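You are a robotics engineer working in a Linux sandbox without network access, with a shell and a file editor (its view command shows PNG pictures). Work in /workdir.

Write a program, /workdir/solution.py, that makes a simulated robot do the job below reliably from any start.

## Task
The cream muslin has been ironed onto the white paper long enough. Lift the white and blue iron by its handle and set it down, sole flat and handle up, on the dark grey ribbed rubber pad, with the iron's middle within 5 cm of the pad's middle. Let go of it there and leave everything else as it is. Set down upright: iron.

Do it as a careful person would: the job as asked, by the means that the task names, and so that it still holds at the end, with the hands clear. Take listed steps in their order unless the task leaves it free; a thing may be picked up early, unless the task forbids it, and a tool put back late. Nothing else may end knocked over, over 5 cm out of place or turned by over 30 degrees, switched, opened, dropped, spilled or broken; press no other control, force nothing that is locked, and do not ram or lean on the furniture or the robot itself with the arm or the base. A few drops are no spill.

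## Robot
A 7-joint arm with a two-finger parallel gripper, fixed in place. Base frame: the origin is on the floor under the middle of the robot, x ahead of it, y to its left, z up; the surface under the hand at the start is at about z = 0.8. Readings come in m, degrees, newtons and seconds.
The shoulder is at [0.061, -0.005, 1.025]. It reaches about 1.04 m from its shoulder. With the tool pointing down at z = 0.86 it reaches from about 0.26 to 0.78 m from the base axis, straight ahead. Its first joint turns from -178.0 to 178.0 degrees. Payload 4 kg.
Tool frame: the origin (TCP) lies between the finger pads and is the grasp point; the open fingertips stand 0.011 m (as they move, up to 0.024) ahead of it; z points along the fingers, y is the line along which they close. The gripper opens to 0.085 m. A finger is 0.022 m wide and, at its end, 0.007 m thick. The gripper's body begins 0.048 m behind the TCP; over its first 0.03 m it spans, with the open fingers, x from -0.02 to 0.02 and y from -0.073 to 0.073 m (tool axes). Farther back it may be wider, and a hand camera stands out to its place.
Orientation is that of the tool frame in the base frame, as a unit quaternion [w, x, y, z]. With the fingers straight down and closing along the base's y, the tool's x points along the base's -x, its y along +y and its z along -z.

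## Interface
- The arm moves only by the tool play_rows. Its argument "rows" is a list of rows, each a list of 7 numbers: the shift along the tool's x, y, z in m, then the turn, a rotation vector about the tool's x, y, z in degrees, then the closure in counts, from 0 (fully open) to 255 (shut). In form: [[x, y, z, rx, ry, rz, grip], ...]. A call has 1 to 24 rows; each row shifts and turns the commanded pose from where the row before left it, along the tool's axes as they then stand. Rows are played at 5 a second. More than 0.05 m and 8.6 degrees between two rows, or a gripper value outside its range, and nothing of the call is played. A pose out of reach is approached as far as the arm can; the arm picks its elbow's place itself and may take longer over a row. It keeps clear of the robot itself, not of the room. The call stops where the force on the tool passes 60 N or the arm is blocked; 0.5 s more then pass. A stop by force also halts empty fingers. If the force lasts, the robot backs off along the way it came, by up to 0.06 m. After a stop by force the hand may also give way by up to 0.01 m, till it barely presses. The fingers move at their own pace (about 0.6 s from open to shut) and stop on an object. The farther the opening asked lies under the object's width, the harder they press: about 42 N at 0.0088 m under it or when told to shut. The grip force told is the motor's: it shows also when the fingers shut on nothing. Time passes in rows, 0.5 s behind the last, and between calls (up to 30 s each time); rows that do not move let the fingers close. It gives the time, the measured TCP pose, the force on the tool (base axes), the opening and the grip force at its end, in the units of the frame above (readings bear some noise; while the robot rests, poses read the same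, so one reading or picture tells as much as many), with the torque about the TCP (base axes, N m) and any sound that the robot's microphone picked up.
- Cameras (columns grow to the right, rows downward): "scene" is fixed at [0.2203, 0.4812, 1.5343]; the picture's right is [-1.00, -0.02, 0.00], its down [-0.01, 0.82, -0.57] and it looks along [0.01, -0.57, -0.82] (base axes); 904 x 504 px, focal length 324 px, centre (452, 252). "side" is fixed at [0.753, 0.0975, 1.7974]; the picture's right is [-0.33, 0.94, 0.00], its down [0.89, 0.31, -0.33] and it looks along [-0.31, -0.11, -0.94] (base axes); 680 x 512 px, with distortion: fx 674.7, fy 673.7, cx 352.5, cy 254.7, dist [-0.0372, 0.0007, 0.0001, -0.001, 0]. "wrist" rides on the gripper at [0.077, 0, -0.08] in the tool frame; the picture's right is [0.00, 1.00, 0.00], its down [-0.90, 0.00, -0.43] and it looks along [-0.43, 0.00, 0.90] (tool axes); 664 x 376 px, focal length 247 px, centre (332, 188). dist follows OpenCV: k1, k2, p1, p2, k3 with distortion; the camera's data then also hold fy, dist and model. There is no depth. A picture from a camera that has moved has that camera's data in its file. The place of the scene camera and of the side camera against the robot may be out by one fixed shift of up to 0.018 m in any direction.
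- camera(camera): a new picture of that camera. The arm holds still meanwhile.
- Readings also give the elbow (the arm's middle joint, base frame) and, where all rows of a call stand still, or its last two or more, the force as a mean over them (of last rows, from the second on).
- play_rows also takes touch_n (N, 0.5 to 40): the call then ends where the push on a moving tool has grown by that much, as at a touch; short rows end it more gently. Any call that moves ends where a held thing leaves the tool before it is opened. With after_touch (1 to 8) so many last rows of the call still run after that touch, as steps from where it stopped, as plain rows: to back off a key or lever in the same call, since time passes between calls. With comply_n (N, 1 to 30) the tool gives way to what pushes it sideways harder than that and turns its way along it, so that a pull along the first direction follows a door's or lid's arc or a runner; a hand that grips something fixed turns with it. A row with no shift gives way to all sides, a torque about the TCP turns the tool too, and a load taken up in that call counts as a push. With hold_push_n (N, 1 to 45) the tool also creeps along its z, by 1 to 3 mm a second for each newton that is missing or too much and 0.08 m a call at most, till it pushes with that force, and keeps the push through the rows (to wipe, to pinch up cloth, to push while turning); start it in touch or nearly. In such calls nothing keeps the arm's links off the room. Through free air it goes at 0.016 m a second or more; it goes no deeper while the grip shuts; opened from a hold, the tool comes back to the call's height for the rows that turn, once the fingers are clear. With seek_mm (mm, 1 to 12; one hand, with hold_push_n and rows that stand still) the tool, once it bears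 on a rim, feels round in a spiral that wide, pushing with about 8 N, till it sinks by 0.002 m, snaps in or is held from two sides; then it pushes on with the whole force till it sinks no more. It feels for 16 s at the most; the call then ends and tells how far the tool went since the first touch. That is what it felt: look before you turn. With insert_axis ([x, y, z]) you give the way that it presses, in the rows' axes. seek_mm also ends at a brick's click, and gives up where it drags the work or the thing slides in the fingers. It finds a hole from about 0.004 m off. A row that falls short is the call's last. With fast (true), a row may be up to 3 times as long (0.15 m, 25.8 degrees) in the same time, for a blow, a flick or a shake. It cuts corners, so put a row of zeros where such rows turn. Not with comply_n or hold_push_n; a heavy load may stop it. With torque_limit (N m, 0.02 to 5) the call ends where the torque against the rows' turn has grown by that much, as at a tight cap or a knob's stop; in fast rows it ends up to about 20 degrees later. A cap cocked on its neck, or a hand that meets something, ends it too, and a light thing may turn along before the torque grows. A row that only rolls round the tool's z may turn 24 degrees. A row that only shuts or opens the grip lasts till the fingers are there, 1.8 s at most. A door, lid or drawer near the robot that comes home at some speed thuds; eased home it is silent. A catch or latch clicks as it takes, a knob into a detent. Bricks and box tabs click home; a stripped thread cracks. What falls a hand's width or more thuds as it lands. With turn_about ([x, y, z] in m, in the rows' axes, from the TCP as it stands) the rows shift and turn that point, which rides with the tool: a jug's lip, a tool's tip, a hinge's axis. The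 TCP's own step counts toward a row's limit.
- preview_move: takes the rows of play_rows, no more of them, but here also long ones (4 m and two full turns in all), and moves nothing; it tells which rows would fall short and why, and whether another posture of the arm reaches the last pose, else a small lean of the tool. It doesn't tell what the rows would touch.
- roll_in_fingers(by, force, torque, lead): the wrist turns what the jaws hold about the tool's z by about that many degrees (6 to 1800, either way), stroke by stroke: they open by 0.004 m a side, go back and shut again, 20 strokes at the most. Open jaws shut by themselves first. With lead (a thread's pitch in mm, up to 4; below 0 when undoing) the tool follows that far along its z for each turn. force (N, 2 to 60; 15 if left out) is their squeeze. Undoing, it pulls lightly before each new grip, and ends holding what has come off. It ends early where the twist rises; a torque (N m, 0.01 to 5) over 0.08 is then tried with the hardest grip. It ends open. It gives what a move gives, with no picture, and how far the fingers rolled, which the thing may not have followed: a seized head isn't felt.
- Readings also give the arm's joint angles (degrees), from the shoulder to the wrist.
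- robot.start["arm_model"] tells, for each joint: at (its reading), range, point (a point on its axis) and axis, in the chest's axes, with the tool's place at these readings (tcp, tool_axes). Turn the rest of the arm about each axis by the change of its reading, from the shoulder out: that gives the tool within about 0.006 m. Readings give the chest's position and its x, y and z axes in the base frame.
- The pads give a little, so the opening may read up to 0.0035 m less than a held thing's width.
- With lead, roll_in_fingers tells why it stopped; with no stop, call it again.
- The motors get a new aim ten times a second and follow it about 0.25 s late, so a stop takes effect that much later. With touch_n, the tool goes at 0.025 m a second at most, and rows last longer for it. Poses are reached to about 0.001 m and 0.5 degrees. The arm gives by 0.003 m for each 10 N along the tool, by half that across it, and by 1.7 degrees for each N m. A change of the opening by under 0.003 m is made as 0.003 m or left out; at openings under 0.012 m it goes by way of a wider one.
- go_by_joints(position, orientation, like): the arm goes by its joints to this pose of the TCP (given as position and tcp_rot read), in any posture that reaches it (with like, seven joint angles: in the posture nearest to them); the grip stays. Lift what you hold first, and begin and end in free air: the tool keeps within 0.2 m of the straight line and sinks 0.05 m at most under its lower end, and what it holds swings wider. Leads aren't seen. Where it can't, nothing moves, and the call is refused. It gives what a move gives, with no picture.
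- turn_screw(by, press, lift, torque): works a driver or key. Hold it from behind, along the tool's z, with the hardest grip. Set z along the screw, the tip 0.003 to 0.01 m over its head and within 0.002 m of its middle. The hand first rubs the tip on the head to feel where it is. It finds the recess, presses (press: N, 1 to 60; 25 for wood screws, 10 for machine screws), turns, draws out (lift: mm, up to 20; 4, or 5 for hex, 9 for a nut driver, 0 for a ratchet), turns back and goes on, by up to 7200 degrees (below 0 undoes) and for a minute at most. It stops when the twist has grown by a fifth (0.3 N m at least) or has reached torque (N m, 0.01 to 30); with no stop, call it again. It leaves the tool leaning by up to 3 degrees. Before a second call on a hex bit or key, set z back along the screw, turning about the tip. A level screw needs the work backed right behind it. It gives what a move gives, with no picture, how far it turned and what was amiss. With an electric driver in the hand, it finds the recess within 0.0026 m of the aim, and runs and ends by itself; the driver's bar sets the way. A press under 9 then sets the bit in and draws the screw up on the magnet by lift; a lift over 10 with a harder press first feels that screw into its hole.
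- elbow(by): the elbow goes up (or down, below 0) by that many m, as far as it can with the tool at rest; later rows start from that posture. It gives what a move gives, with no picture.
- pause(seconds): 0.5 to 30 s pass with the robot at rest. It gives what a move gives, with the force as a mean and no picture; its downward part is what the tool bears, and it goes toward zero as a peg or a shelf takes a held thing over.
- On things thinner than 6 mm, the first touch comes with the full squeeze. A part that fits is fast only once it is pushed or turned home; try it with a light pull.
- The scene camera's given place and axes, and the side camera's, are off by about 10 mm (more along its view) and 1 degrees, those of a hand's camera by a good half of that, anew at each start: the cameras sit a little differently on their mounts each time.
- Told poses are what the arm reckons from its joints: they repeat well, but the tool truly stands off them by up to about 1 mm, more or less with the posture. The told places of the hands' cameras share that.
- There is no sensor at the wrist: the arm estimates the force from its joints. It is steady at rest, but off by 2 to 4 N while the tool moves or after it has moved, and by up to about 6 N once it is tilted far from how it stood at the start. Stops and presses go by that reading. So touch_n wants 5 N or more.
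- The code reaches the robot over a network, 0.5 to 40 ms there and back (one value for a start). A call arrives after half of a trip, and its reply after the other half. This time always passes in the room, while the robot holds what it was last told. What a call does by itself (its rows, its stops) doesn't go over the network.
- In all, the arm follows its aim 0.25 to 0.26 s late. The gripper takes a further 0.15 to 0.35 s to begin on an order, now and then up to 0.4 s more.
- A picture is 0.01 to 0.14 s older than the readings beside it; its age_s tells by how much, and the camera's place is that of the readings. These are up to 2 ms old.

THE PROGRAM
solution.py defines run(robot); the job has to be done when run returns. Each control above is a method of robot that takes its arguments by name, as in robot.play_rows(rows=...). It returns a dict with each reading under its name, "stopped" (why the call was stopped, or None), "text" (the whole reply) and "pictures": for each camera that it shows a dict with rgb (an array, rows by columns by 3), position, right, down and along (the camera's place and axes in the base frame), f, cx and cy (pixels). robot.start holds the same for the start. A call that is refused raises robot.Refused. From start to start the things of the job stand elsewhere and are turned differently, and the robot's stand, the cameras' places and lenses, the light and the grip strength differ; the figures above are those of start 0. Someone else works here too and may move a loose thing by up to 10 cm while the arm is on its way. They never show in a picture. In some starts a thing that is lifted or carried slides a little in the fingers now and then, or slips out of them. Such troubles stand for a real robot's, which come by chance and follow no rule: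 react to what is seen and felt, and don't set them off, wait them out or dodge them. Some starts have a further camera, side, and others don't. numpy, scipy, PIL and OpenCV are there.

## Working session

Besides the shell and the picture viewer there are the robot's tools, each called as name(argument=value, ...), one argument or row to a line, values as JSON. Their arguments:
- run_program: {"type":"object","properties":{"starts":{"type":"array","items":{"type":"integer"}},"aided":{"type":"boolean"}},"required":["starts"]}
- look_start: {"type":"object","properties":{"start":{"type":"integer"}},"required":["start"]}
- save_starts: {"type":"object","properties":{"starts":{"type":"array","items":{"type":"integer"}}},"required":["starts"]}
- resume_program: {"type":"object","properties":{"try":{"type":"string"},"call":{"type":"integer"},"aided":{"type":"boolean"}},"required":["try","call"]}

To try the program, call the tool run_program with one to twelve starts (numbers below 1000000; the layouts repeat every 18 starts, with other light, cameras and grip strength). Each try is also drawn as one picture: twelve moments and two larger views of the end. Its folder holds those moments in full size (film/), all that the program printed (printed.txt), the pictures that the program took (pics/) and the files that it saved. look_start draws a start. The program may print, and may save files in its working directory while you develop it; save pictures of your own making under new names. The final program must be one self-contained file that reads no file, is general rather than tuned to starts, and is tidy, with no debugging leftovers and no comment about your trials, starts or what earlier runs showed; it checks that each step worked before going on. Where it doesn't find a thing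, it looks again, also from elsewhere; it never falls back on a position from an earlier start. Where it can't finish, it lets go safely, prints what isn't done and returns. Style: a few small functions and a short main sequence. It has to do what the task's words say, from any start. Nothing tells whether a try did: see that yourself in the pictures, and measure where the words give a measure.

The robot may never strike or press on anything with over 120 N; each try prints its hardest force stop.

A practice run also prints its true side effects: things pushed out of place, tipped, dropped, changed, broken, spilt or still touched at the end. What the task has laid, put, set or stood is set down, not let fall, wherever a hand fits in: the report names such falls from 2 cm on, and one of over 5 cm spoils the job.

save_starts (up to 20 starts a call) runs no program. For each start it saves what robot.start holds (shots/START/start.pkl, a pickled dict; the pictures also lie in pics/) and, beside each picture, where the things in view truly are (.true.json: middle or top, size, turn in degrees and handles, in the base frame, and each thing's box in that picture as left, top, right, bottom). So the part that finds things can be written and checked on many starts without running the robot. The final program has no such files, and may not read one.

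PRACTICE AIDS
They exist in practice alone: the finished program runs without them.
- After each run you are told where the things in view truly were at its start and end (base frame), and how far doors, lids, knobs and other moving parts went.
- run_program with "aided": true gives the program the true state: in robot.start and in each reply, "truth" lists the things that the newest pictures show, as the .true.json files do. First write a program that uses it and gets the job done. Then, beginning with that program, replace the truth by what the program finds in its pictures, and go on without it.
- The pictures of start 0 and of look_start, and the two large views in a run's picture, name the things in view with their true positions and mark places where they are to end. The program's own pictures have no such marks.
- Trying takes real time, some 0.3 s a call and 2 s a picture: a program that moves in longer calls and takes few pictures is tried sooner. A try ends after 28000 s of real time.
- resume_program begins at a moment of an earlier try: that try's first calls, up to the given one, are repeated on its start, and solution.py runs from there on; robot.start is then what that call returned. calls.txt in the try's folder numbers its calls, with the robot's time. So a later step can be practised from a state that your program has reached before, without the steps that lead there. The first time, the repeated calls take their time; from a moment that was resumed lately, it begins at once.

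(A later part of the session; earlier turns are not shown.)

run_program(
  starts=[1001,1002,1003,1004,1005,1006,1007,1008,1009,1010,1011,1012],
  aided=false,
)

```text
start 1001: the program ran to its end; ended at 49 s after 39 calls; force stops 0; side effects: none; picture: runs/015_start1001/film.png
truly, at the start (base frame, m): iron middle [0.607, 0.112, 0.88], turned -102.0 degrees; silicone iron rest top [0.605, -0.325, 0.806], turned -90.0 degrees; spray button middle [0.593, 0.05, 0.943], slid to -0.0 (shut 0.0, open 0.005); filler flap middle [0.59, 0.038, 0.914], turned to 0.0 degrees (shut 0.0, open 125.0); silicone iron rest middle [0.605, -0.325, 0.803], turned 0.0 degrees; steam dial middle [0.597, 0.069, 0.945], turned to 0.0 degrees (shut 0.0, open 120.0); wooden clapper middle [0.575, -0.465, 0.821], turned 3.0 degrees; heat dial middle [0.61, 0.126, 0.885], turned to 0.0 degrees (shut 0.0, open 270.0); trigger middle [0.66, -0.557, 0.95], turned to -0.0 degrees (shut 0.0, open 17.0); filling cup middle [0.51, -0.585, 0.847], turned 90.0 degrees; wool pressing mat middle [0.65, 0.104, 0.81], turned -90.0 degrees
truly, at the end (base frame, m): iron middle [0.602, -0.324, 0.87], turned 0.0 degrees; silicone iron rest top [0.605, -0.325, 0.806], turned -90.0 degrees; wool pressing mat middle [0.65, 0.103, 0.81], turned -90.0 degrees; cream muslin middle [0.662, 0.111, 0.817], its own corners [[0.554, 0.252, 0.817], [0.561, -0.031, 0.817], [0.77, -0.026, 0.817], [0.765, 0.25, 0.817]], 100% lying open; torn freezer paper middle [0.659, 0.132, 0.817], its own corners [[0.533, 0.279, 0.818], [0.528, -0.072, 0.818], [0.793, -0.04, 0.819], [0.779, 0.353, 0.818]], 100% lying open; towel middle [0.66, 0.108, 0.802], its own corners [[0.441, 0.446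, 0.802], [0.442, -0.23, 0.802], [0.881, -0.235, 0.802], [0.878, 0.447, 0.802]], 100% lying open; grey power button middle [0.518, -0.321, 0.92], slid to -0.0 (shut 0.0, open 0.002); steam dial middle [0.647, -0.324, 0.935], turned to 0.0 degrees (shut 0.0, open 120.0); spray button middle [0.666, -0.324, 0.933], slid to -0.0 (shut 0.0, open 0.005); iron cord middle [0.512, 0.252, 0.82]; heat dial middle [0.588, -0.324, 0.874], turned to 0.0 degrees (shut 0.0, open 270.0); filler flap middle [0.678, -0.324, 0.903], turned to 0.0 degrees (shut 0.0, open 125.0)
truly, parts that move: spray button slides from 0 (shut) to 5 (open) mm: -0 at the start, -0 to -0 on the way, -0 at the end; filler flap turns from 0 (shut) to 125 (open) degrees: 0 at the start, 0 to 0 on the way, 0 at the end; steam dial turns from 0 (shut) to 120 (open) degrees: 0 at the start, 0 to 0 on the way, 0 at the end; heat dial turns from 0 (shut) to 270 (open) degrees: 0 at the start, 0 to 0 on the way, 0 at the end; trigger turns from 0 (shut) to 17 (open) degrees: -0 at the start, -0 to -0 on the way, -0 at the end; grey power button slides from 0 (shut) to 2 (open) mm: -0 at the start, -0 to -0 on the way, -0 at the end; dial turns from 0 (shut) to 355 (open) degrees: 0 at the start, 0 to 0 on the way, 0 at the end
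The iron stands on the pad.

start 1002: the program ran to its end; ended at 48 s after 39 calls; force stops 0; side effects: none; picture: runs/015_start1002/film.png
truly, at the start (base frame, m): iron middle [0.607, 0.162, 0.88], turned -103.0 degrees; silicone iron rest top [0.605, -0.275, 0.806], turned -90.0 degrees; wooden clapper middle [0.575, -0.415, 0.821], turned 3.0 degrees; filling cup middle [0.51, -0.535, 0.847], turned 90.0 degrees; silicone iron rest middle [0.605, -0.275, 0.803], turned 0.0 degrees; trigger middle [0.66, -0.507, 0.95], turned to -0.0 degrees (shut 0.0, open 17.0); water sprayer middle [0.667, -0.526, 0.897], turned -70.0 degrees
truly, at the end (base frame, m): iron middle [0.608, -0.273, 0.87], turned 0.0 degrees; silicone iron rest top [0.605, -0.275, 0.806], turned -90.0 degrees; grey power button middle [0.523, -0.271, 0.92], slid to -0.0 (shut 0.0, open 0.002); steam dial middle [0.652, -0.274, 0.935], turned to 0.0 degrees (shut 0.0, open 120.0); spray button middle [0.671, -0.274, 0.933], slid to -0.0 (shut 0.0, open 0.005); heat dial middle [0.593, -0.273, 0.874], turned to 0.0 degrees (shut 0.0, open 270.0); wool pressing mat middle [0.65, 0.153, 0.81], turned -90.0 degrees; cream muslin middle [0.663, 0.161, 0.817], its own corners [[0.554, 0.302, 0.817], [0.561, 0.018, 0.817], [0.77, 0.024, 0.817], [0.765, 0.3, 0.817]], 100% lying open; filler flap middle [0.684, -0.274, 0.903], turned to 0.0 degrees (shut 0.0, open 125.0); torn freezer paper middle [0.659, 0.181, 0.817], its own corners [[0.533, 0.329, 0.818], [0.528, -0.022, 0.818], [0.794, 0.009, 0.819], [0.779, 0.403, 0.818]], 100% lying open; towel middle [0.66, 0.158, 0.802], its own corners [[0.441, 0.496, 0.802], [0.442, -0.18, 0.802], [0.881, -0.185, 0.802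], [0.878, 0.497, 0.802]], 100% lying open
truly, parts that move: trigger turns from 0 (shut) to 17 (open) degrees: -0 at the start, -0 to -0 on the way, -0 at the end; spray button slides from 0 (shut) to 5 (open) mm: -0 at the start, -0 to -0 on the way, -0 at the end; steam dial turns from 0 (shut) to 120 (open) degrees: 0 at the start, 0 to 0 on the way, 0 at the end; filler flap turns from 0 (shut) to 125 (open) degrees: 0 at the start, 0 to 0 on the way, 0 at the end; heat dial turns from 0 (shut) to 270 (open) degrees: 0 at the start, 0 to 0 on the way, 0 at the end; grey power button slides from 0 (shut) to 2 (open) mm: -0 at the start, -0 to -0 on the way, -0 at the end; dial turns from 0 (shut) to 355 (open) degrees: 0 at the start, 0 to 0 on the way, 0 at the end
The iron stands on the pad.

start 1003: the program ran to its end; ended at 50 s after 40 calls; force stops 0; side effects: none; picture: runs/015_start1003/film.png
truly, at the start (base frame, m): iron middle [0.607, 0.112, 0.88], turned -103.0 degrees; silicone iron rest top [0.605, -0.325, 0.806], turned -90.0 degrees; silicone iron rest middle [0.605, -0.325, 0.803], turned 0.0 degrees; wooden clapper middle [0.575, -0.465, 0.821], turned 3.0 degrees; filling cup middle [0.51, -0.585, 0.847], turned 90.0 degrees; trigger middle [0.66, -0.557, 0.95], turned to -0.0 degrees (shut 0.0, open 17.0); filler flap middle [0.59, 0.038, 0.914], turned to 0.0 degrees (shut 0.0, open 125.0); spray button middle [0.593, 0.05, 0.943], slid to -0.0 (shut 0.0, open 0.005)
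truly, at the end (base frame, m): iron middle [0.613, -0.322, 0.87], turned -1.0 degrees; silicone iron rest top [0.605, -0.325, 0.806], turned -90.0 degrees; wool pressing mat middle [0.65, 0.103, 0.81], turned -90.0 degrees; cream muslin middle [0.663, 0.11, 0.817], its own corners [[0.554, 0.252, 0.817], [0.561, -0.032, 0.817], [0.77, -0.026, 0.817], [0.765, 0.249, 0.817]], 100% lying open; torn freezer paper middle [0.659, 0.131, 0.817], its own corners [[0.534, 0.279, 0.818], [0.529, -0.072, 0.818], [0.794, -0.041, 0.819], [0.779, 0.353, 0.818]], 100% lying open; towel middle [0.66, 0.108, 0.802], its own corners [[0.441, 0.446, 0.802], [0.442, -0.23, 0.802], [0.881, -0.235, 0.802], [0.878, 0.447, 0.802]], 100% lying open; grey power button middle [0.528, -0.319, 0.92], slid to -0.0 (shut 0.0, open 0.002); steam dial middle [0.657, -0.322, 0.935], turned to 0.0 degrees (shut 0.0, open 120.0); iron cord middle [0.516, 0.254, 0.82]; spray button middle [0.677, -0.322, 0.933], slid to -0.0 (shut 0.0, open 0.005); heat dial middle [0.598, -0.322, 0.874], turned to 0.0 degrees (shut 0.0, open 270.0); filler flap middle [0.689, -0.323, 0.903], turned to 0.0 degrees (shut 0.0, open 125.0)
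truly, parts that move: trigger turns from 0 (shut) to 17 (open) degrees: -0 at the start, -0 to -0 on the way, -0 at the end; filler flap turns from 0 (shut) to 125 (open) degrees: 0 at the start, 0 to 0 on the way, 0 at the end; spray button slides from 0 (shut) to 5 (open) mm: -0 at the start, -0 to -0 on the way, -0 at the end; steam dial turns from 0 (shut) to 120 (open) degrees: 0 at the start, 0 to 0 on the way, 0 at the end; heat dial turns from 0 (shut) to 270 (open) degrees: 0 at the start, 0 to 0 on the way, 0 at the end; grey power button slides from 0 (shut) to 2 (open) mm: -0 at the start, -0 to -0 on the way, -0 at the end; dial turns from 0 (shut) to 355 (open) degrees: 0 at the start, 0 to 0 on the way, 0 at the end
The iron stands on the pad.

start 1004: the program ran to its end; ended at 60 s after 50 calls; force stops 0; side effects: none; picture: runs/015_start1004/film.png
truly, at the start (base frame, m): iron middle [0.607, 0.162, 0.88], turned -103.0 degrees; silicone iron rest top [0.605, -0.275, 0.806], turned -90.0 degrees; filling cup middle [0.51, -0.535, 0.847], turned 90.0 degrees; wooden clapper middle [0.575, -0.415, 0.821], turned 3.0 degrees; silicone iron rest middle [0.605, -0.275, 0.803], turned 0.0 degrees; trigger middle [0.66, -0.507, 0.95], turned to -0.0 degrees (shut 0.0, open 17.0); water sprayer middle [0.667, -0.526, 0.897], turned -70.0 degrees
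truly, at the end (base frame, m): iron middle [0.609, -0.269, 0.87], turned 0.0 degrees; silicone iron rest top [0.605, -0.275, 0.806], turned -90.0 degrees; grey power button middle [0.525, -0.267, 0.92], slid to -0.0 (shut 0.0, open 0.002); steam dial middle [0.654, -0.27, 0.935], turned to 0.0 degrees (shut 0.0, open 120.0); spray button middle [0.673, -0.27, 0.933], slid to -0.0 (shut 0.0, open 0.005); heat dial middle [0.595, -0.269, 0.874], turned to 0.0 degrees (shut 0.0, open 270.0); wool pressing mat middle [0.65, 0.153, 0.81], turned -90.0 degrees; cream muslin middle [0.664, 0.161, 0.817], its own corners [[0.557, 0.304, 0.817], [0.561, 0.02, 0.817], [0.771, 0.023, 0.817], [0.767, 0.299, 0.817]], 100% lying open; filler flap middle [0.685, -0.27, 0.903], turned to 0.0 degrees (shut 0.0, open 125.0); torn freezer paper middle [0.66, 0.182, 0.817], its own corners [[0.535, 0.33, 0.818], [0.529, -0.021, 0.818], [0.794, 0.009, 0.819], [0.78, 0.402, 0.818]], 100% lying open; towel middle [0.66, 0.158, 0.802], its own corners [[0.442, 0.497, 0.802], [0.442, -0.18, 0.802], [0.881, -0.185, 0.802], [0.878, 0.497, 0.802]], 100% lying open
truly, parts that move: trigger turns from 0 (shut) to 17 (open) degrees: -0 at the start, -0 to -0 on the way, -0 at the end; spray button slides from 0 (shut) to 5 (open) mm: -0 at the start, -0 to -0 on the way, -0 at the end; steam dial turns from 0 (shut) to 120 (open) degrees: 0 at the start, 0 to 0 on the way, 0 at the end; filler flap turns from 0 (shut) to 125 (open) degrees: 0 at the start, 0 to 0 on the way, 0 at the end; heat dial turns from 0 (shut) to 270 (open) degrees: 0 at the start, 0 to 0 on the way, 0 at the end; grey power button slides from 0 (shut) to 2 (open) mm: -0 at the start, -0 to -0 on the way, -0 at the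 end; dial turns from 0 (shut) to 355 (open) degrees: 0 at the start, 0 to 0 on the way, 0 at the end
Starting over: the iron does not hang in the fingers.
The iron stands on the pad.

start 1005: the program ran to its end; ended at 49 s after 38 calls; force stops 0; side effects: none; picture: runs/015_start1005/film.png
truly, at the start (base frame, m): iron middle [0.607, 0.162, 0.88], turned -103.0 degrees; silicone iron rest top [0.605, -0.275, 0.806], turned -90.0 degrees; silicone iron rest middle [0.605, -0.275, 0.803], turned 0.0 degrees; spray button middle [0.593, 0.1, 0.943], slid to -0.0 (shut 0.0, open 0.005); filler flap middle [0.59, 0.088, 0.914], turned to 0.0 degrees (shut 0.0, open 125.0); wooden clapper middle [0.575, -0.415, 0.821], turned 3.0 degrees; steam dial middle [0.597, 0.119, 0.945], turned to 0.0 degrees (shut 0.0, open 120.0); trigger middle [0.66, -0.507, 0.95], turned to -0.0 degrees (shut 0.0, open 17.0); filling cup middle [0.51, -0.535, 0.847], turned 90.0 degrees
truly, at the end (base frame, m): iron middle [0.61, -0.268, 0.87], turned 0.0 degrees; silicone iron rest top [0.605, -0.275, 0.806], turned -90.0 degrees; grey power button middle [0.525, -0.265, 0.92], slid to -0.0 (shut 0.0, open 0.002); steam dial middle [0.654, -0.268, 0.935], turned to 0.0 degrees (shut 0.0, open 120.0); spray button middle [0.673, -0.268, 0.933], slid to -0.0 (shut 0.0, open 0.005); heat dial middle [0.595, -0.268, 0.874], turned to 0.0 degrees (shut 0.0, open 270.0); wool pressing mat middle [0.65, 0.153, 0.81], turned -90.0 degrees; cream muslin middle [0.663, 0.161, 0.817], its own corners [[0.554, 0.302, 0.817], [0.561, 0.018, 0.817], [0.77, 0.024, 0.817], [0.765, 0.3, 0.817]], 100% lying open; filler flap middle [0.686, -0.268, 0.903], turned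 to 0.0 degrees (shut 0.0, open 125.0); torn freezer paper middle [0.659, 0.182, 0.817], its own corners [[0.533, 0.329, 0.818], [0.528, -0.022, 0.818], [0.794, 0.009, 0.819], [0.779, 0.403, 0.818]], 100% lying open; towel middle [0.66, 0.158, 0.802], its own corners [[0.441, 0.496, 0.802], [0.442, -0.18, 0.802], [0.881, -0.185, 0.802], [0.878, 0.497, 0.802]], 100% lying open
truly, parts that move: spray button slides from 0 (shut) to 5 (open) mm: -0 at the start, -0 to -0 on the way, -0 at the end; filler flap turns from 0 (shut) to 125 (open) degrees: 0 at the start, 0 to 0 on the way, 0 at the end; steam dial turns from 0 (shut) to 120 (open) degrees: 0 at the start, 0 to 0 on the way, 0 at the end; trigger turns from 0 (shut) to 17 (open) degrees: -0 at the start, -0 to -0 on the way, -0 at the end; heat dial turns from 0 (shut) to 270 (open) degrees: 0 at the start, 0 to 0 on the way, 0 at the end; grey power button slides from 0 (shut) to 2 (open) mm: -0 at the start, -0 to -0 on the way, -0 at the end; dial turns from 0 (shut) to 355 (open) degrees: 0 at the start, 0 to 0 on the way, 0 at the end
The iron stands on the pad.

start 1006: the program ran to its end; ended at 62 s after 49 calls; force stops 0; side effects: none; picture: runs/015_start1006/film.png
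truly, at the start (base frame, m): iron middle [0.607, 0.162, 0.88], turned -103.0 degrees; silicone iron rest top [0.605, -0.275, 0.806], turned -90.0 degrees; spray button middle [0.593, 0.1, 0.943], slid to -0.0 (shut 0.0, open 0.005); filler flap middle [0.59, 0.088, 0.914], turned to 0.0 degrees (shut 0.0, open 125.0); steam dial middle [0.597, 0.119, 0.945], turned to 0.0 degrees (shut 0.0, open 120.0); silicone iron rest middle [0.605, -0.275, 0.803], turned 0.0 degrees; heat dial middle [0.61, 0.176, 0.885], turned to 0.0 degrees (shut 0.0, open 270.0); wooden clapper middle [0.575, -0.415, 0.821], turned 3.0 degrees
truly, at the end (base frame, m): iron middle [0.611, -0.271, 0.87], turned 0.0 degrees; silicone iron rest top [0.605, -0.275, 0.806], turned -90.0 degrees; grey power button middle [0.526, -0.268, 0.92], slid to -0.0 (shut 0.0, open 0.002); steam dial middle [0.655, -0.271, 0.935], turned to 0.0 degrees (shut 0.0, open 120.0); spray button middle [0.675, -0.271, 0.933], slid to -0.0 (shut 0.0, open 0.005); heat dial middle [0.596, -0.271, 0.874], turned to 0.0 degrees (shut 0.0, open 270.0); wool pressing mat middle [0.65, 0.153, 0.81], turned -90.0 degrees; cream muslin middle [0.662, 0.161, 0.817], its own corners [[0.554, 0.303, 0.817], [0.559, 0.019, 0.817], [0.768, 0.023, 0.817], [0.765, 0.299, 0.817]], 100% lying open; filler flap middle [0.687, -0.271, 0.903], turned to 0.0 degrees (shut 0.0, open 125.0); torn freezer paper middle [0.658, 0.182, 0.817], its own corners [[0.533, 0.33, 0.818], [0.527, -0.021, 0.818], [0.792, 0.009, 0.819], [0.779, 0.402, 0.818]], 100% lying open; towel middle [0.66, 0.158, 0.802], its own corners [[0.441, 0.496, 0.802], [0.442, -0.18, 0.802], [0.881, -0.185, 0.802], [0.878, 0.497, 0.802]], 100% lying open
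truly, parts that move: spray button slides from 0 (shut) to 5 (open) mm: -0 at the start, -0 to -0 on the way, -0 at the end; filler flap turns from 0 (shut) to 125 (open) degrees: 0 at the start, 0 to 0 on the way, 0 at the end; steam dial turns from 0 (shut) to 120 (open) degrees: 0 at the start, 0 to 0 on the way, 0 at the end; heat dial turns from 0 (shut) to 270 (open) degrees: 0 at the start, 0 to 0 on the way, 0 at the end; grey power button slides from 0 (shut) to 2 (open) mm: -0 at the start, -0 to -0 on the way, -0 at the end; dial turns from 0 (shut) to 355 (open) degrees: 0 at the start, 0 to 0 on the way, 0 at the end; trigger turns from 0 (shut) to 17 (open) degrees: -0 at the start, -0 to -0 on the way, -0 at the end
Starting over: the iron does not hang in the fingers.
The iron stands on the pad.

start 1007: the program ran to its end; ended at 49 s after 39 calls; force stops 0; side effects: none; picture: runs/015_start1007/film.png
truly, at the start (base frame, m): iron middle [0.607, 0.162, 0.88], turned -102.0 degrees; silicone iron rest top [0.605, -0.275, 0.806], turned -90.0 degrees; grey power button middle [0.627, 0.244, 0.931], slid to -0.0 (shut 0.0, open 0.002); steam dial middle [0.597, 0.119, 0.945], turned to 0.0 degrees (shut 0.0, open 120.0); spray button middle [0.593, 0.1, 0.943], slid to -0.0 (shut 0.0, open 0.005); heat dial middle [0.61, 0.176, 0.885], turned to 0.0 degrees (shut 0.0, open 270.0); filler flap middle [0.59, 0.088, 0.914], turned to 0.0 degrees (shut 0.0, open 125.0); torn freezer paper middle [0.659, 0.182, 0.817], its own corners [[0.533, 0.329, 0.818], [0.528, -0.022, 0.818], [0.793, 0.01, 0.818], [0.779, 0.403, 0.818]], 100% lying open; wool pressing mat middle [0.65, 0.154, 0.81], turned -90.0 degrees; cream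 muslin middle [0.663, 0.161, 0.817], its own corners [[0.554, 0.302, 0.817], [0.561, 0.019, 0.817], [0.77, 0.024, 0.817], [0.765, 0.3, 0.817]], 100% lying open; towel middle [0.66, 0.158, 0.802], its own corners [[0.439, 0.498, 0.802], [0.442, -0.18, 0.802], [0.881, -0.185, 0.802], [0.878, 0.497, 0.802]], 100% lying open
truly, at the end (base frame, m): iron middle [0.61, -0.273, 0.87], turned 0.0 degrees; silicone iron rest top [0.605, -0.275, 0.806], turned -90.0 degrees; grey power button middle [0.525, -0.272, 0.92], slid to -0.0 (shut 0.0, open 0.002); steam dial middle [0.654, -0.273, 0.935], turned to 0.0 degrees (shut 0.0, open 120.0); spray button middle [0.673, -0.273, 0.933], slid to -0.0 (shut 0.0, open 0.005); heat dial middle [0.595, -0.273, 0.874], turned to 0.0 degrees (shut 0.0, open 270.0); wool pressing mat middle [0.65, 0.153, 0.81], turned -90.0 degrees; cream muslin middle [0.662, 0.161, 0.817], its own corners [[0.554, 0.302, 0.817], [0.561, 0.019, 0.817], [0.77, 0.024, 0.817], [0.765, 0.3, 0.817]], 100% lying open; filler flap middle [0.686, -0.273, 0.903], turned to 0.0 degrees (shut 0.0, open 125.0); torn freezer paper middle [0.659, 0.182, 0.817], its own corners [[0.533, 0.329, 0.818], [0.528, -0.022, 0.818], [0.793, 0.01, 0.819], [0.779, 0.403, 0.818]], 100% lying open; towel middle [0.66, 0.158, 0.802], its own corners [[0.441, 0.496, 0.802], [0.442, -0.18, 0.802], [0.881, -0.185, 0.802], [0.878, 0.497, 0.802]], 100% lying open
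truly, parts that move: grey power button slides from 0 (shut) to 2 (open) mm: -0 at the start, -0 to -0 on the way, -0 at the end; steam dial turns from 0 (shut) to 120 (open) degrees: 0 at the start, 0 to 0 on the way, 0 at the end; spray button slides from 0 (shut) to 5 (open) mm: -0 at the start, -0 to -0 on the way, -0 at the end; heat dial turns from 0 (shut) to 270 (open) degrees: 0 at the start, 0 to 0 on the way, 0 at the end; filler flap turns from 0 (shut) to 125 (open) degrees: 0 at the start, 0 to 0 on the way, 0 at the end; dial turns from 0 (shut) to 355 (open) degrees: 0 at the start, 0 to 0 on the way, 0 at the end; trigger turns from 0 (shut) to 17 (open) degrees: -0 at the start, -0 to -0 on the way, -0 at the end
The iron stands on the pad.

start 1008: the program ran to its end; ended at 49 s after 39 calls; force stops 0; side effects: none; picture: runs/015_start1008/film.png
truly, at the start (base frame, m): iron middle [0.607, 0.212, 0.88], turned -103.0 degrees; silicone iron rest top [0.605, -0.225, 0.806], turned -90.0 degrees; silicone iron rest middle [0.605, -0.225, 0.803], turned 0.0 degrees; spray button middle [0.593, 0.15, 0.943], slid to -0.0 (shut 0.0, open 0.005); filler flap middle [0.59, 0.138, 0.914], turned to 0.0 degrees (shut 0.0, open 125.0); steam dial middle [0.597, 0.169, 0.945], turned to 0.0 degrees (shut 0.0, open 120.0); wooden clapper middle [0.575, -0.365, 0.821], turned 3.0 degrees; heat dial middle [0.61, 0.226, 0.885], turned to 0.0 degrees (shut 0.0, open 270.0); trigger middle [0.66, -0.457, 0.95], turned to -0.0 degrees (shut 0.0, open 17.0); filling cup middle [0.51, -0.485, 0.847], turned 90.0 degrees; wool pressing mat middle [0.65, 0.203, 0.81], turned -90.0 degrees
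truly, at the end (base frame, m): iron middle [0.603, -0.226, 0.87], turned 0.0 degrees; silicone iron rest top [0.605, -0.225, 0.806], turned -90.0 degrees; grey power button middle [0.518, -0.224, 0.92], slid to -0.0 (shut 0.0, open 0.002); steam dial middle [0.647, -0.226, 0.935], turned to 0.0 degrees (shut 0.0, open 120.0); spray button middle [0.666, -0.226, 0.933], slid to -0.0 (shut 0.0, open 0.005); heat dial middle [0.588, -0.226, 0.874], turned to 0.0 degrees (shut 0.0, open 270.0); filler flap middle [0.679, -0.226, 0.903], turned to 0.0 degrees (shut 0.0, open 125.0); wool pressing mat middle [0.65, 0.203, 0.81], turned -90.0 degrees; cream muslin middle [0.662, 0.211, 0.817], its own corners [[0.554, 0.352, 0.817], [0.561, 0.069, 0.817], [0.77, 0.074, 0.817], [0.765, 0.35, 0.817]], 100% lying open; silicone iron rest middle [0.605, -0.225, 0.803], turned 0.0 degrees; towel middle [0.66, 0.208, 0.802], its own corners [[0.441, 0.546, 0.802], [0.442, -0.13, 0.802], [0.881, -0.135, 0.802], [0.878, 0.547, 0.802]], 100% lying open; torn freezer paper middle [0.659, 0.231, 0.817], its own corners [[0.533, 0.379, 0.818], [0.528, 0.028, 0.818], [0.793, 0.059, 0.819], [0.779, 0.453, 0.818]], 100% lying open
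truly, parts that move: spray button slides from 0 (shut) to 5 (open) mm: -0 at the start, -0 to -0 on the way, -0 at the end; filler flap turns from 0 (shut) to 125 (open) degrees: 0 at the start, 0 to 0 on the way, 0 at the end; steam dial turns from 0 (shut) to 120 (open) degrees: 0 at the start, 0 to 0 on the way, 0 at the end; heat dial turns from 0 (shut) to 270 (open) degrees: 0 at the start, 0 to 0 on the way, 0 at the end; trigger turns from 0 (shut) to 17 (open) degrees: -0 at the start, -0 to -0 on the way, -0 at the end; grey power button slides from 0 (shut) to 2 (open) mm: -0 at the start, -0 to -0 on the way, -0 at the end; dial turns from 0 (shut) to 355 (open) degrees: 0 at the start, 0 to 0 on the way, 0 at the end
The iron stands on the pad.

start 1009: the program ran to its end; ended at 48 s after 39 calls; force stops 0; side effects: none; picture: runs/015_start1009/film.png
truly, at the start (base frame, m): iron middle [0.607, 0.112, 0.88], turned -103.0 degrees; silicone iron rest top [0.605, -0.325, 0.806], turned -90.0 degrees
truly, at the end (base frame, m): iron middle [0.608, -0.32, 0.87], turned 0.0 degrees; silicone iron rest top [0.605, -0.325, 0.806], turned -90.0 degrees; wool pressing mat middle [0.65, 0.103, 0.81], turned -90.0 degrees; cream muslin middle [0.663, 0.111, 0.817], its own corners [[0.554, 0.252, 0.817], [0.561, -0.032, 0.817], [0.77, -0.026, 0.817], [0.765, 0.25, 0.817]], 100% lying open; torn freezer paper middle [0.659, 0.132, 0.817], its own corners [[0.533, 0.279, 0.818], [0.528, -0.072, 0.818], [0.794, -0.041, 0.819], [0.779, 0.353, 0.818]], 100% lying open; grey power button middle [0.523, -0.317, 0.92], slid to -0.0 (shut 0.0, open 0.002); towel middle [0.66, 0.108, 0.802], its own corners [[0.441, 0.446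, 0.802], [0.442, -0.23, 0.802], [0.881, -0.235, 0.802], [0.878, 0.447, 0.802]], 100% lying open; steam dial middle [0.652, -0.32, 0.935], turned to 0.0 degrees (shut 0.0, open 120.0); spray button middle [0.672, -0.32, 0.933], slid to -0.0 (shut 0.0, open 0.005); iron cord middle [0.519, 0.258, 0.82]; heat dial middle [0.593, -0.32, 0.874], turned to 0.0 degrees (shut 0.0, open 270.0); filler flap middle [0.684, -0.32, 0.903], turned to 0.0 degrees (shut 0.0, open 125.0)
truly, parts that move: spray button slides from 0 (shut) to 5 (open) mm: -0 at the start, -0 to -0 on the way, -0 at the end; steam dial turns from 0 (shut) to 120 (open) degrees: 0 at the start, 0 to 0 on the way, 0 at the end; filler flap turns from 0 (shut) to 125 (open) degrees: 0 at the start, 0 to 0 on the way, 0 at the end; heat dial turns from 0 (shut) to 270 (open) degrees: 0 at the start, 0 to 0 on the way, 0 at the end; grey power button slides from 0 (shut) to 2 (open) mm: -0 at the start, -0 to -0 on the way, -0 at the end; dial turns from 0 (shut) to 355 (open) degrees: 0 at the start, 0 to 0 on the way, 0 at the end; trigger turns from 0 (shut) to 17 (open) degrees: -0 at the start, -0 to -0 on the way, -0 at the end
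The iron stands on the pad.

start 1010: the program ran to its end; ended at 62 s after 52 calls; force stops 0; side effects: none; picture: runs/015_start1010/film.png
truly, at the start (base frame, m): iron middle [0.607, 0.162, 0.88], turned -103.0 degrees; silicone iron rest top [0.605, -0.275, 0.806], turned -90.0 degrees; grey power button middle [0.627, 0.244, 0.931], slid to -0.0 (shut 0.0, open 0.002); steam dial middle [0.597, 0.119, 0.945], turned to 0.0 degrees (shut 0.0, open 120.0); spray button middle [0.593, 0.1, 0.943], slid to -0.0 (shut 0.0, open 0.005); heat dial middle [0.61, 0.176, 0.885], turned to 0.0 degrees (shut 0.0, open 270.0); filler flap middle [0.59, 0.088, 0.914], turned to 0.0 degrees (shut 0.0, open 125.0); torn freezer paper middle [0.659, 0.182, 0.817], its own corners [[0.533, 0.329, 0.818], [0.528, -0.022, 0.818], [0.793, 0.009, 0.818], [0.779, 0.403, 0.818]], 100% lying open; cream muslin middle [0.663, 0.161, 0.817], its own corners [[0.554, 0.302, 0.817], [0.561, 0.019, 0.817], [0.77, 0.024, 0.817], [0.765, 0.3, 0.817]], 100% lying open; wool pressing mat middle [0.65, 0.153, 0.81], turned -90.0 degrees; towel middle [0.66, 0.158, 0.802], its own corners [[0.439, 0.498, 0.802], [0.442, -0.18, 0.802], [0.881, -0.185, 0.802], [0.878, 0.497, 0.802]], 100% lying open
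truly, at the end (base frame, m): iron middle [0.603, -0.272, 0.87], turned 0.0 degrees; silicone iron rest top [0.605, -0.275, 0.806], turned -90.0 degrees; grey power button middle [0.518, -0.27, 0.92], slid to -0.0 (shut 0.0, open 0.002); steam dial middle [0.647, -0.273, 0.935], turned to 0.0 degrees (shut 0.0, open 120.0); spray button middle [0.667, -0.273, 0.933], slid to -0.0 (shut 0.0, open 0.005); heat dial middle [0.588, -0.272, 0.874], turned to 0.0 degrees (shut 0.0, open 270.0); wool pressing mat middle [0.65, 0.153, 0.81], turned -90.0 degrees; cream muslin middle [0.662, 0.162, 0.817], its own corners [[0.553, 0.303, 0.817], [0.56, 0.02, 0.817], [0.769, 0.025, 0.817], [0.763, 0.301, 0.817]], 100% lying open; filler flap middle [0.679, -0.273, 0.903], turned to 0.0 degrees (shut 0.0, open 125.0); torn freezer paper middle [0.658, 0.182, 0.817], its own corners [[0.533, 0.33, 0.818], [0.528, -0.021, 0.818], [0.793, 0.01, 0.819], [0.778, 0.403, 0.818]], 100% lying open; towel middle [0.66, 0.158, 0.802], its own corners [[0.441, 0.496, 0.802], [0.442, -0.18, 0.802], [0.881, -0.185, 0.802], [0.878, 0.497, 0.802]], 100% lying open
truly, parts that move: grey power button slides from 0 (shut) to 2 (open) mm: -0 at the start, -0 to -0 on the way, -0 at the end; steam dial turns from 0 (shut) to 120 (open) degrees: 0 at the start, 0 to 0 on the way, 0 at the end; spray button slides from 0 (shut) to 5 (open) mm: -0 at the start, -0 to -0 on the way, -0 at the end; heat dial turns from 0 (shut) to 270 (open) degrees: 0 at the start, 0 to 0 on the way, 0 at the end; filler flap turns from 0 (shut) to 125 (open) degrees: 0 at the start, 0 to 0 on the way, 0 at the end; dial turns from 0 (shut) to 355 (open) degrees: 0 at the start, 0 to 0 on the way, 0 at the end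; trigger turns from 0 (shut) to 17 (open) degrees: -0 at the start, -0 to -0 on the way, -0 at the end
Starting over: the iron does not hang in the fingers.
The iron stands on the pad.

start 1011: the program ran to its end; ended at 49 s after 38 calls; force stops 0; side effects: none; picture: runs/015_start1011/film.png
truly, at the start (base frame, m): iron middle [0.607, 0.212, 0.88], turned -103.0 degrees; silicone iron rest top [0.605, -0.225, 0.806], turned -90.0 degrees; spray button middle [0.593, 0.15, 0.943], slid to -0.0 (shut 0.0, open 0.005); steam dial middle [0.597, 0.169, 0.945], turned to 0.0 degrees (shut 0.0, open 120.0); filler flap middle [0.59, 0.138, 0.914], turned to 0.0 degrees (shut 0.0, open 125.0); heat dial middle [0.61, 0.226, 0.885], turned to 0.0 degrees (shut 0.0, open 270.0); grey power button middle [0.627, 0.294, 0.931], slid to -0.0 (shut 0.0, open 0.002); wool pressing mat middle [0.65, 0.203, 0.81], turned -90.0 degrees; cream muslin middle [0.663, 0.211, 0.817], its own corners [[0.554, 0.352, 0.817], [0.561, 0.069, 0.817], [0.77, 0.074, 0.817], [0.765, 0.35, 0.817]], 100% lying open; towel middle [0.66, 0.208, 0.802], its own corners [[0.439, 0.548, 0.802], [0.442, -0.13, 0.802], [0.881, -0.135, 0.802], [0.878, 0.547, 0.802]], 100% lying open; torn freezer paper middle [0.659, 0.232, 0.817], its own corners [[0.533, 0.379, 0.818], [0.528, 0.028, 0.818], [0.793, 0.059, 0.818], [0.779, 0.453, 0.818]], 100% lying open; silicone iron rest middle [0.605, -0.225, 0.803], turned 0.0 degrees
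truly, at the end (base frame, m): iron middle [0.605, -0.221, 0.87], turned -1.0 degrees; silicone iron rest top [0.605, -0.225, 0.806], turned -90.0 degrees; grey power button middle [0.52, -0.217, 0.92], slid to -0.0 (shut 0.0, open 0.002); steam dial middle [0.649, -0.221, 0.935], turned to 0.0 degrees (shut 0.0, open 120.0); spray button middle [0.669, -0.221, 0.933], slid to -0.0 (shut 0.0, open 0.005); heat dial middle [0.59, -0.22, 0.874], turned to 0.0 degrees (shut 0.0, open 270.0); filler flap middle [0.681, -0.222, 0.903], turned to 0.0 degrees (shut 0.0, open 125.0); wool pressing mat middle [0.65, 0.204, 0.81], turned -90.0 degrees; cream muslin middle [0.663, 0.211, 0.817], its own corners [[0.554, 0.353, 0.817], [0.561, 0.069, 0.817], [0.77, 0.074, 0.817], [0.765, 0.35, 0.817]], 100% lying open; silicone iron rest middle [0.605, -0.225, 0.803], turned 0.0 degrees; towel middle [0.66, 0.208, 0.802], its own corners [[0.441, 0.546, 0.802], [0.442, -0.13, 0.802], [0.881, -0.135, 0.802], [0.878, 0.547, 0.802]], 100% lying open; torn freezer paper middle [0.659, 0.232, 0.817], its own corners [[0.534, 0.38, 0.818], [0.528, 0.028, 0.818], [0.794, 0.06, 0.819], [0.779, 0.453, 0.818]], 100% lying open
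truly, parts that move: spray button slides from 0 (shut) to 5 (open) mm: -0 at the start, -0 to -0 on the way, -0 at the end; steam dial turns from 0 (shut) to 120 (open) degrees: 0 at the start, 0 to 0 on the way, 0 at the end; filler flap turns from 0 (shut) to 125 (open) degrees: 0 at the start, 0 to 0 on the way, 0 at the end; heat dial turns from 0 (shut) to 270 (open) degrees: 0 at the start, 0 to 0 on the way, 0 at the end; grey power button slides from 0 (shut) to 2 (open) mm: -0 at the start, -0 to -0 on the way, -0 at the end; dial turns from 0 (shut) to 355 (open) degrees: 0 at the start, 0 to 0 on the way, 0 at the end; trigger turns from 0 (shut) to 17 (open) degrees: -0 at the start, -0 to -0 on the way, -0 at the end
The iron stands on the pad.

start 1012: the program ran to its end; ended at 49 s after 38 calls; force stops 0; side effects: none; picture: runs/015_start1012/film.png
truly, at the start (base frame, m): iron middle [0.607, 0.112, 0.88], turned -103.0 degrees; silicone iron rest top [0.605, -0.325, 0.806], turned -90.0 degrees; steam dial middle [0.597, 0.069, 0.945], turned to 0.0 degrees (shut 0.0, open 120.0); spray button middle [0.593, 0.05, 0.943], slid to -0.0 (shut 0.0, open 0.005); grey power button middle [0.627, 0.194, 0.931], slid to -0.0 (shut 0.0, open 0.002); filler flap middle [0.59, 0.038, 0.914], turned to 0.0 degrees (shut 0.0, open 125.0); heat dial middle [0.61, 0.126, 0.885], turned to 0.0 degrees (shut 0.0, open 270.0); wool pressing mat middle [0.65, 0.103, 0.81], turned -90.0 degrees; torn freezer paper middle [0.659, 0.132, 0.817], its own corners [[0.533, 0.279, 0.818], [0.528, -0.072, 0.818], [0.793, -0.041, 0.818], [0.779, 0.353, 0.818]], 100% lying open; cream muslin middle [0.663, 0.111, 0.817], its own corners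 [[0.554, 0.252, 0.817], [0.561, -0.031, 0.817], [0.77, -0.026, 0.817], [0.765, 0.25, 0.817]], 100% lying open; towel middle [0.66, 0.108, 0.802], its own corners [[0.439, 0.448, 0.802], [0.442, -0.23, 0.802], [0.881, -0.235, 0.802], [0.878, 0.447, 0.802]], 100% lying open
truly, at the end (base frame, m): iron middle [0.608, -0.325, 0.87], turned 0.0 degrees; silicone iron rest top [0.605, -0.325, 0.806], turned -90.0 degrees; wool pressing mat middle [0.65, 0.103, 0.81], turned -90.0 degrees; cream muslin middle [0.663, 0.111, 0.817], its own corners [[0.554, 0.252, 0.817], [0.561, -0.032, 0.817], [0.77, -0.026, 0.817], [0.765, 0.25, 0.817]], 100% lying open; torn freezer paper middle [0.659, 0.132, 0.817], its own corners [[0.533, 0.279, 0.818], [0.528, -0.072, 0.818], [0.793, -0.041, 0.819], [0.779, 0.353, 0.818]], 100% lying open; towel middle [0.66, 0.108, 0.802], its own corners [[0.441, 0.446, 0.802], [0.442, -0.23, 0.802], [0.881, -0.235, 0.802], [0.878, 0.447, 0.802]], 100% lying open; grey power button middle [0.523, -0.322, 0.92], slid to -0.0 (shut 0.0, open 0.002); steam dial middle [0.652, -0.325, 0.935], turned to 0.0 degrees (shut 0.0, open 120.0); iron cord middle [0.513, 0.251, 0.82]; spray button middle [0.672, -0.325, 0.933], slid to -0.0 (shut 0.0, open 0.005); heat dial middle [0.593, -0.325, 0.874], turned to 0.0 degrees (shut 0.0, open 270.0); filler flap middle [0.684, -0.325, 0.903], turned to 0.0 degrees (shut 0.0, open 125.0)
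truly, parts that move: steam dial turns from 0 (shut) to 120 (open) degrees: 0 at the start, 0 to 0 on the way, 0 at the end; spray button slides from 0 (shut) to 5 (open) mm: -0 at the start, -0 to -0 on the way, -0 at the end; grey power button slides from 0 (shut) to 2 (open) mm: -0 at the start, -0 to -0 on the way, -0 at the end; filler flap turns from 0 (shut) to 125 (open) degrees: 0 at the start, 0 to 0 on the way, 0 at the end; heat dial turns from 0 (shut) to 270 (open) degrees: 0 at the start, 0 to 0 on the way, 0 at the end; dial turns from 0 (shut) to 355 (open) degrees: 0 at the start, 0 to 0 on the way, 0 at the end; trigger turns from 0 (shut) to 17 (open) degrees: -0 at the start, -0 to -0 on the way, -0 at the end
The iron stands on the pad.
```

```bash
cd /workdir && for s in 1004 1006 1010; do echo == $s; ls runs/015_start$s; cat runs/015_start$s/calls.txt | cut -c1-220 | sed -n 1,32p; done
```

```text
== 1004
calls.txt
film
film.png
pics
printed.txt
solution.py
1 1.2 s play_rows
2 8.2 s go_by_joints
3 8.2 s camera
4 8.8 s camera
5 9.1 s camera
6 13.3 s play_rows
7 13.3 s camera
8 14.5 s play_rows
9 14.5 s camera
10 17.2 s play_rows
11 19.0 s play_rows
12 19.0 s camera
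13 20.0 s play_rows
14 20.0 s camera
15 22.6 s play_rows
16 24.0 s play_rows
17 25.1 s play_rows
18 26.0 s play_rows
19 26.0 s camera
20 27.0 s play_rows
21 27.1 s camera
22 28.3 s play_rows
23 28.3 s camera
24 31.2 s play_rows
25 32.5 s play_rows
26 32.5 s camera
27 33.6 s play_rows
28 33.7 s camera
29 36.2 s play_rows
30 36.3 s camera
31 38.1 s play_rows
32 38.1 s camera
== 1006
calls.txt
film
film.png
pics
printed.txt
solution.py
1 1.3 s play_rows
2 9.6 s go_by_joints
3 9.7 s camera
4 10.2 s camera
5 10.4 s camera
6 14.6 s play_rows
7 14.7 s camera
8 15.8 s play_rows
9 15.9 s camera
10 18.5 s play_rows
11 20.7 s play_rows
12 20.8 s camera
13 21.7 s play_rows
14 24.5 s play_rows
15 25.6 s play_rows
16 26.6 s play_rows
17 26.6 s camera
18 27.8 s play_rows
19 27.8 s camera
20 30.4 s play_rows
21 32.7 s play_rows
22 32.7 s camera
23 33.6 s play_rows
24 33.6 s camera
25 35.6 s play_rows
26 35.6 s camera
27 37.3 s play_rows
28 37.3 s camera
29 39.2 s play_rows
30 39.2 s camera
31 41.1 s play_rows
32 41.1 s camera
== 1010
calls.txt
film
film.png
pics
printed.txt
solution.py
1 1.2 s play_rows
2 9.0 s go_by_joints
3 9.1 s camera
4 9.6 s camera
5 9.9 s camera
6 14.1 s play_rows
7 14.1 s camera
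8 15.4 s play_rows
9 15.5 s camera
10 18.2 s play_rows
11 19.9 s play_rows
12 19.9 s camera
13 20.9 s play_rows
14 20.9 s camera
15 23.2 s play_rows
16 24.5 s play_rows
17 25.7 s play_rows
18 26.6 s play_rows
19 26.6 s camera
20 27.7 s play_rows
21 27.7 s camera
22 28.9 s play_rows
23 28.9 s camera
24 31.8 s play_rows
25 33.3 s play_rows
26 33.3 s camera
27 34.4 s play_rows
28 34.5 s camera
29 36.2 s play_rows
30 36.2 s camera
31 37.9 s play_rows
32 37.9 s camera
```

View /workdir/runs/015_start1004/film.png

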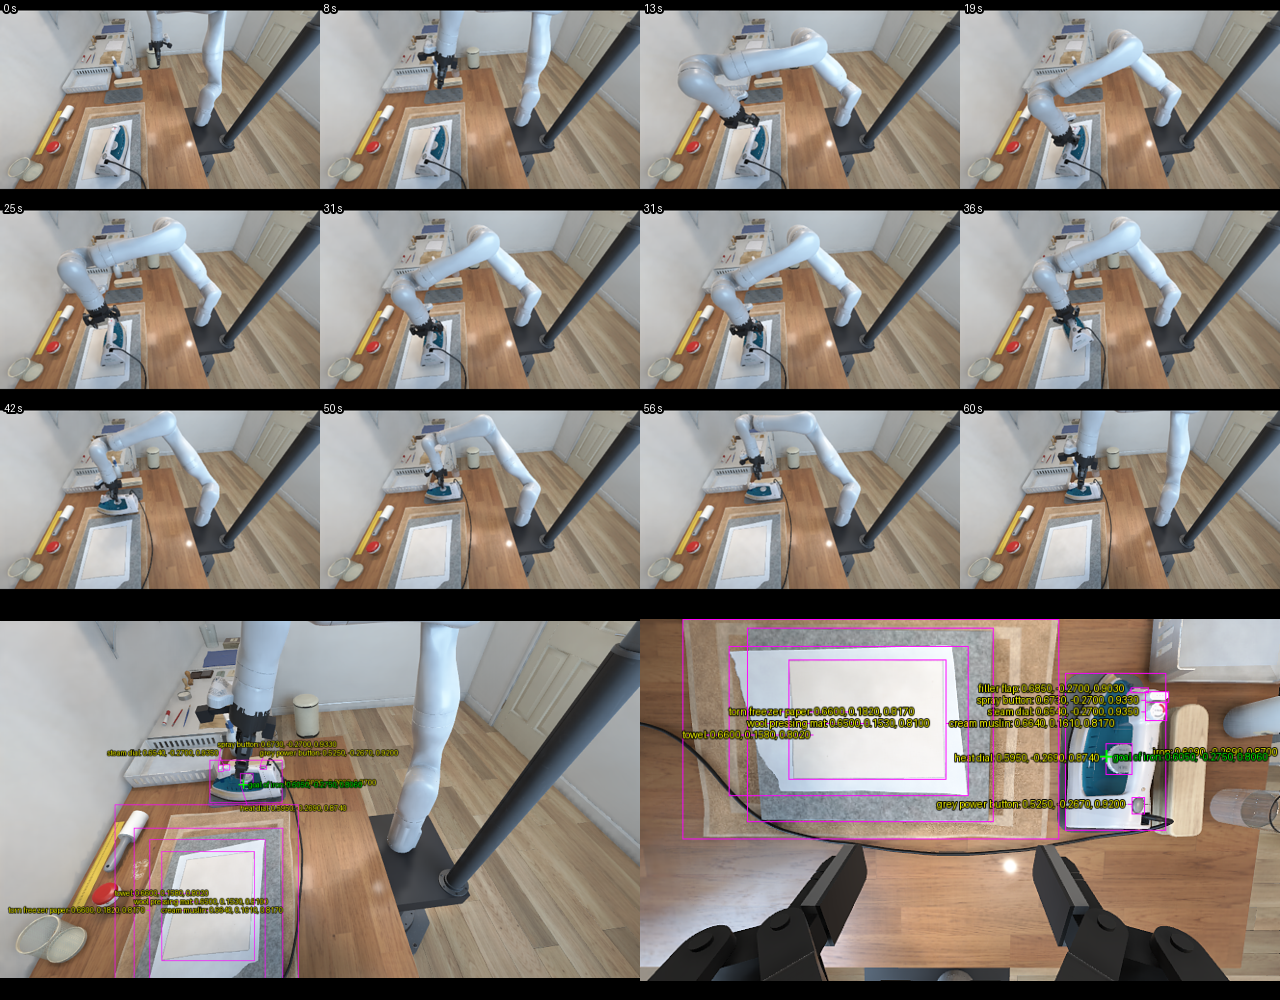

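```bash
cd /workdir && for s in 1004 1006 1010; do ls runs/015_start$s/pics | grep png | tr '\n' ' '; echo; done; cat runs/015_start1004/pics/$(ls runs/015_start1004/pics | grep json | sed -n 8p); python3 - <<'E'
import glob, cv2, numpy as np
rows=[]
for s in (1004,1006,1010):
    fs=sorted(f for f in glob.glob(f'runs/015_start{s}/pics/*wrist.png') if '000_' not in f)
    sel=fs[4:8]
    ims=[]
    for f in sel:
        im=cv2.resize(cv2.imread(f),(443,251))
        cv2.putText(im,f'{s} '+f.split('/')[-1],(5,18),0,0.55,(0,255,255),2)
        ims.append(im)
    rows.append(np.hstack(ims))
cv2.imwrite('restarts_015.png',np.vstack(rows))
E
```

```text
000_scene.png 000_side.png 000_wrist.png 004_wrist.png 005_wrist.png 006_wrist.png 009_wrist.png 011_wrist.png 015_wrist.png 017_wrist.png 023_wrist.png 025_wrist.png 027_wrist.png 031_wrist.png 033_wrist.png 036_wrist.png 038_wrist.png 040_wrist.png 043_wrist.png 045_wrist.png 047_wrist.png 049_wrist.png 058_wrist.png 
000_scene.png 000_side.png 000_wrist.png 004_wrist.png 005_wrist.png 006_wrist.png 008_wrist.png 011_wrist.png 015_wrist.png 021_wrist.png 023_wrist.png 027_wrist.png 029_wrist.png 031_wrist.png 033_wrist.png 036_wrist.png 038_wrist.png 040_wrist.png 043_wrist.png 045_wrist.png 047_wrist.png 057_wrist.png 
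000_scene.png 000_side.png 000_wrist.png 004_wrist.png 005_wrist.png 006_wrist.png 009_wrist.png 011_wrist.png 015_wrist.png 017_wrist.png 023_wrist.png 025_wrist.png 027_wrist.png 031_wrist.png 033_wrist.png 035_wrist.png 038_wrist.png 040_wrist.png 042_wrist.png 045_wrist.png 047_wrist.png 049_wrist.png 060_wrist.png 
{"position": [0.5933, 0.1091, 1.0535], "right": [-0.974, 0.2265, -0.0051], "down": [0.2025, 0.8805, 0.4284], "along": [0.1015, 0.4163, -0.9036], "f": 247.2, "cx": 332.0, "cy": 188.0, "age_s": 0.138}
```

View /workdir/restarts_015.png

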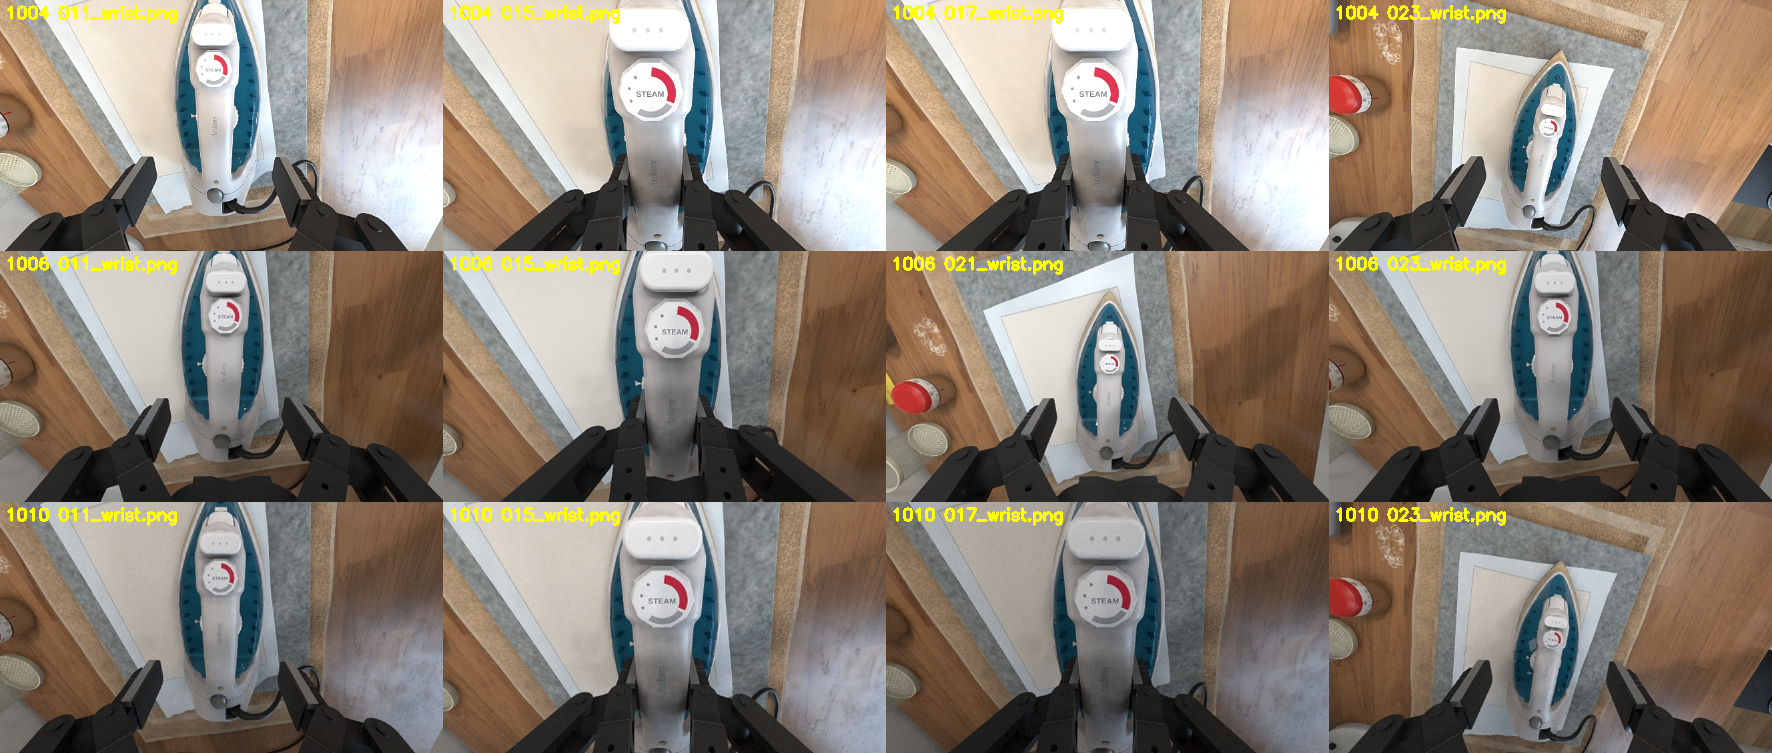

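```bash
cd /workdir && cmp core.py solution.py && cat > solution.py <<'E'
def run(robot):
    s = robot.start
    print({k: s.get(k) for k in ("position", "opening", "grasp_force", "force", "stopped")})
    print(s.get("text", "")[:700])
E
```

```text
(no output)
```

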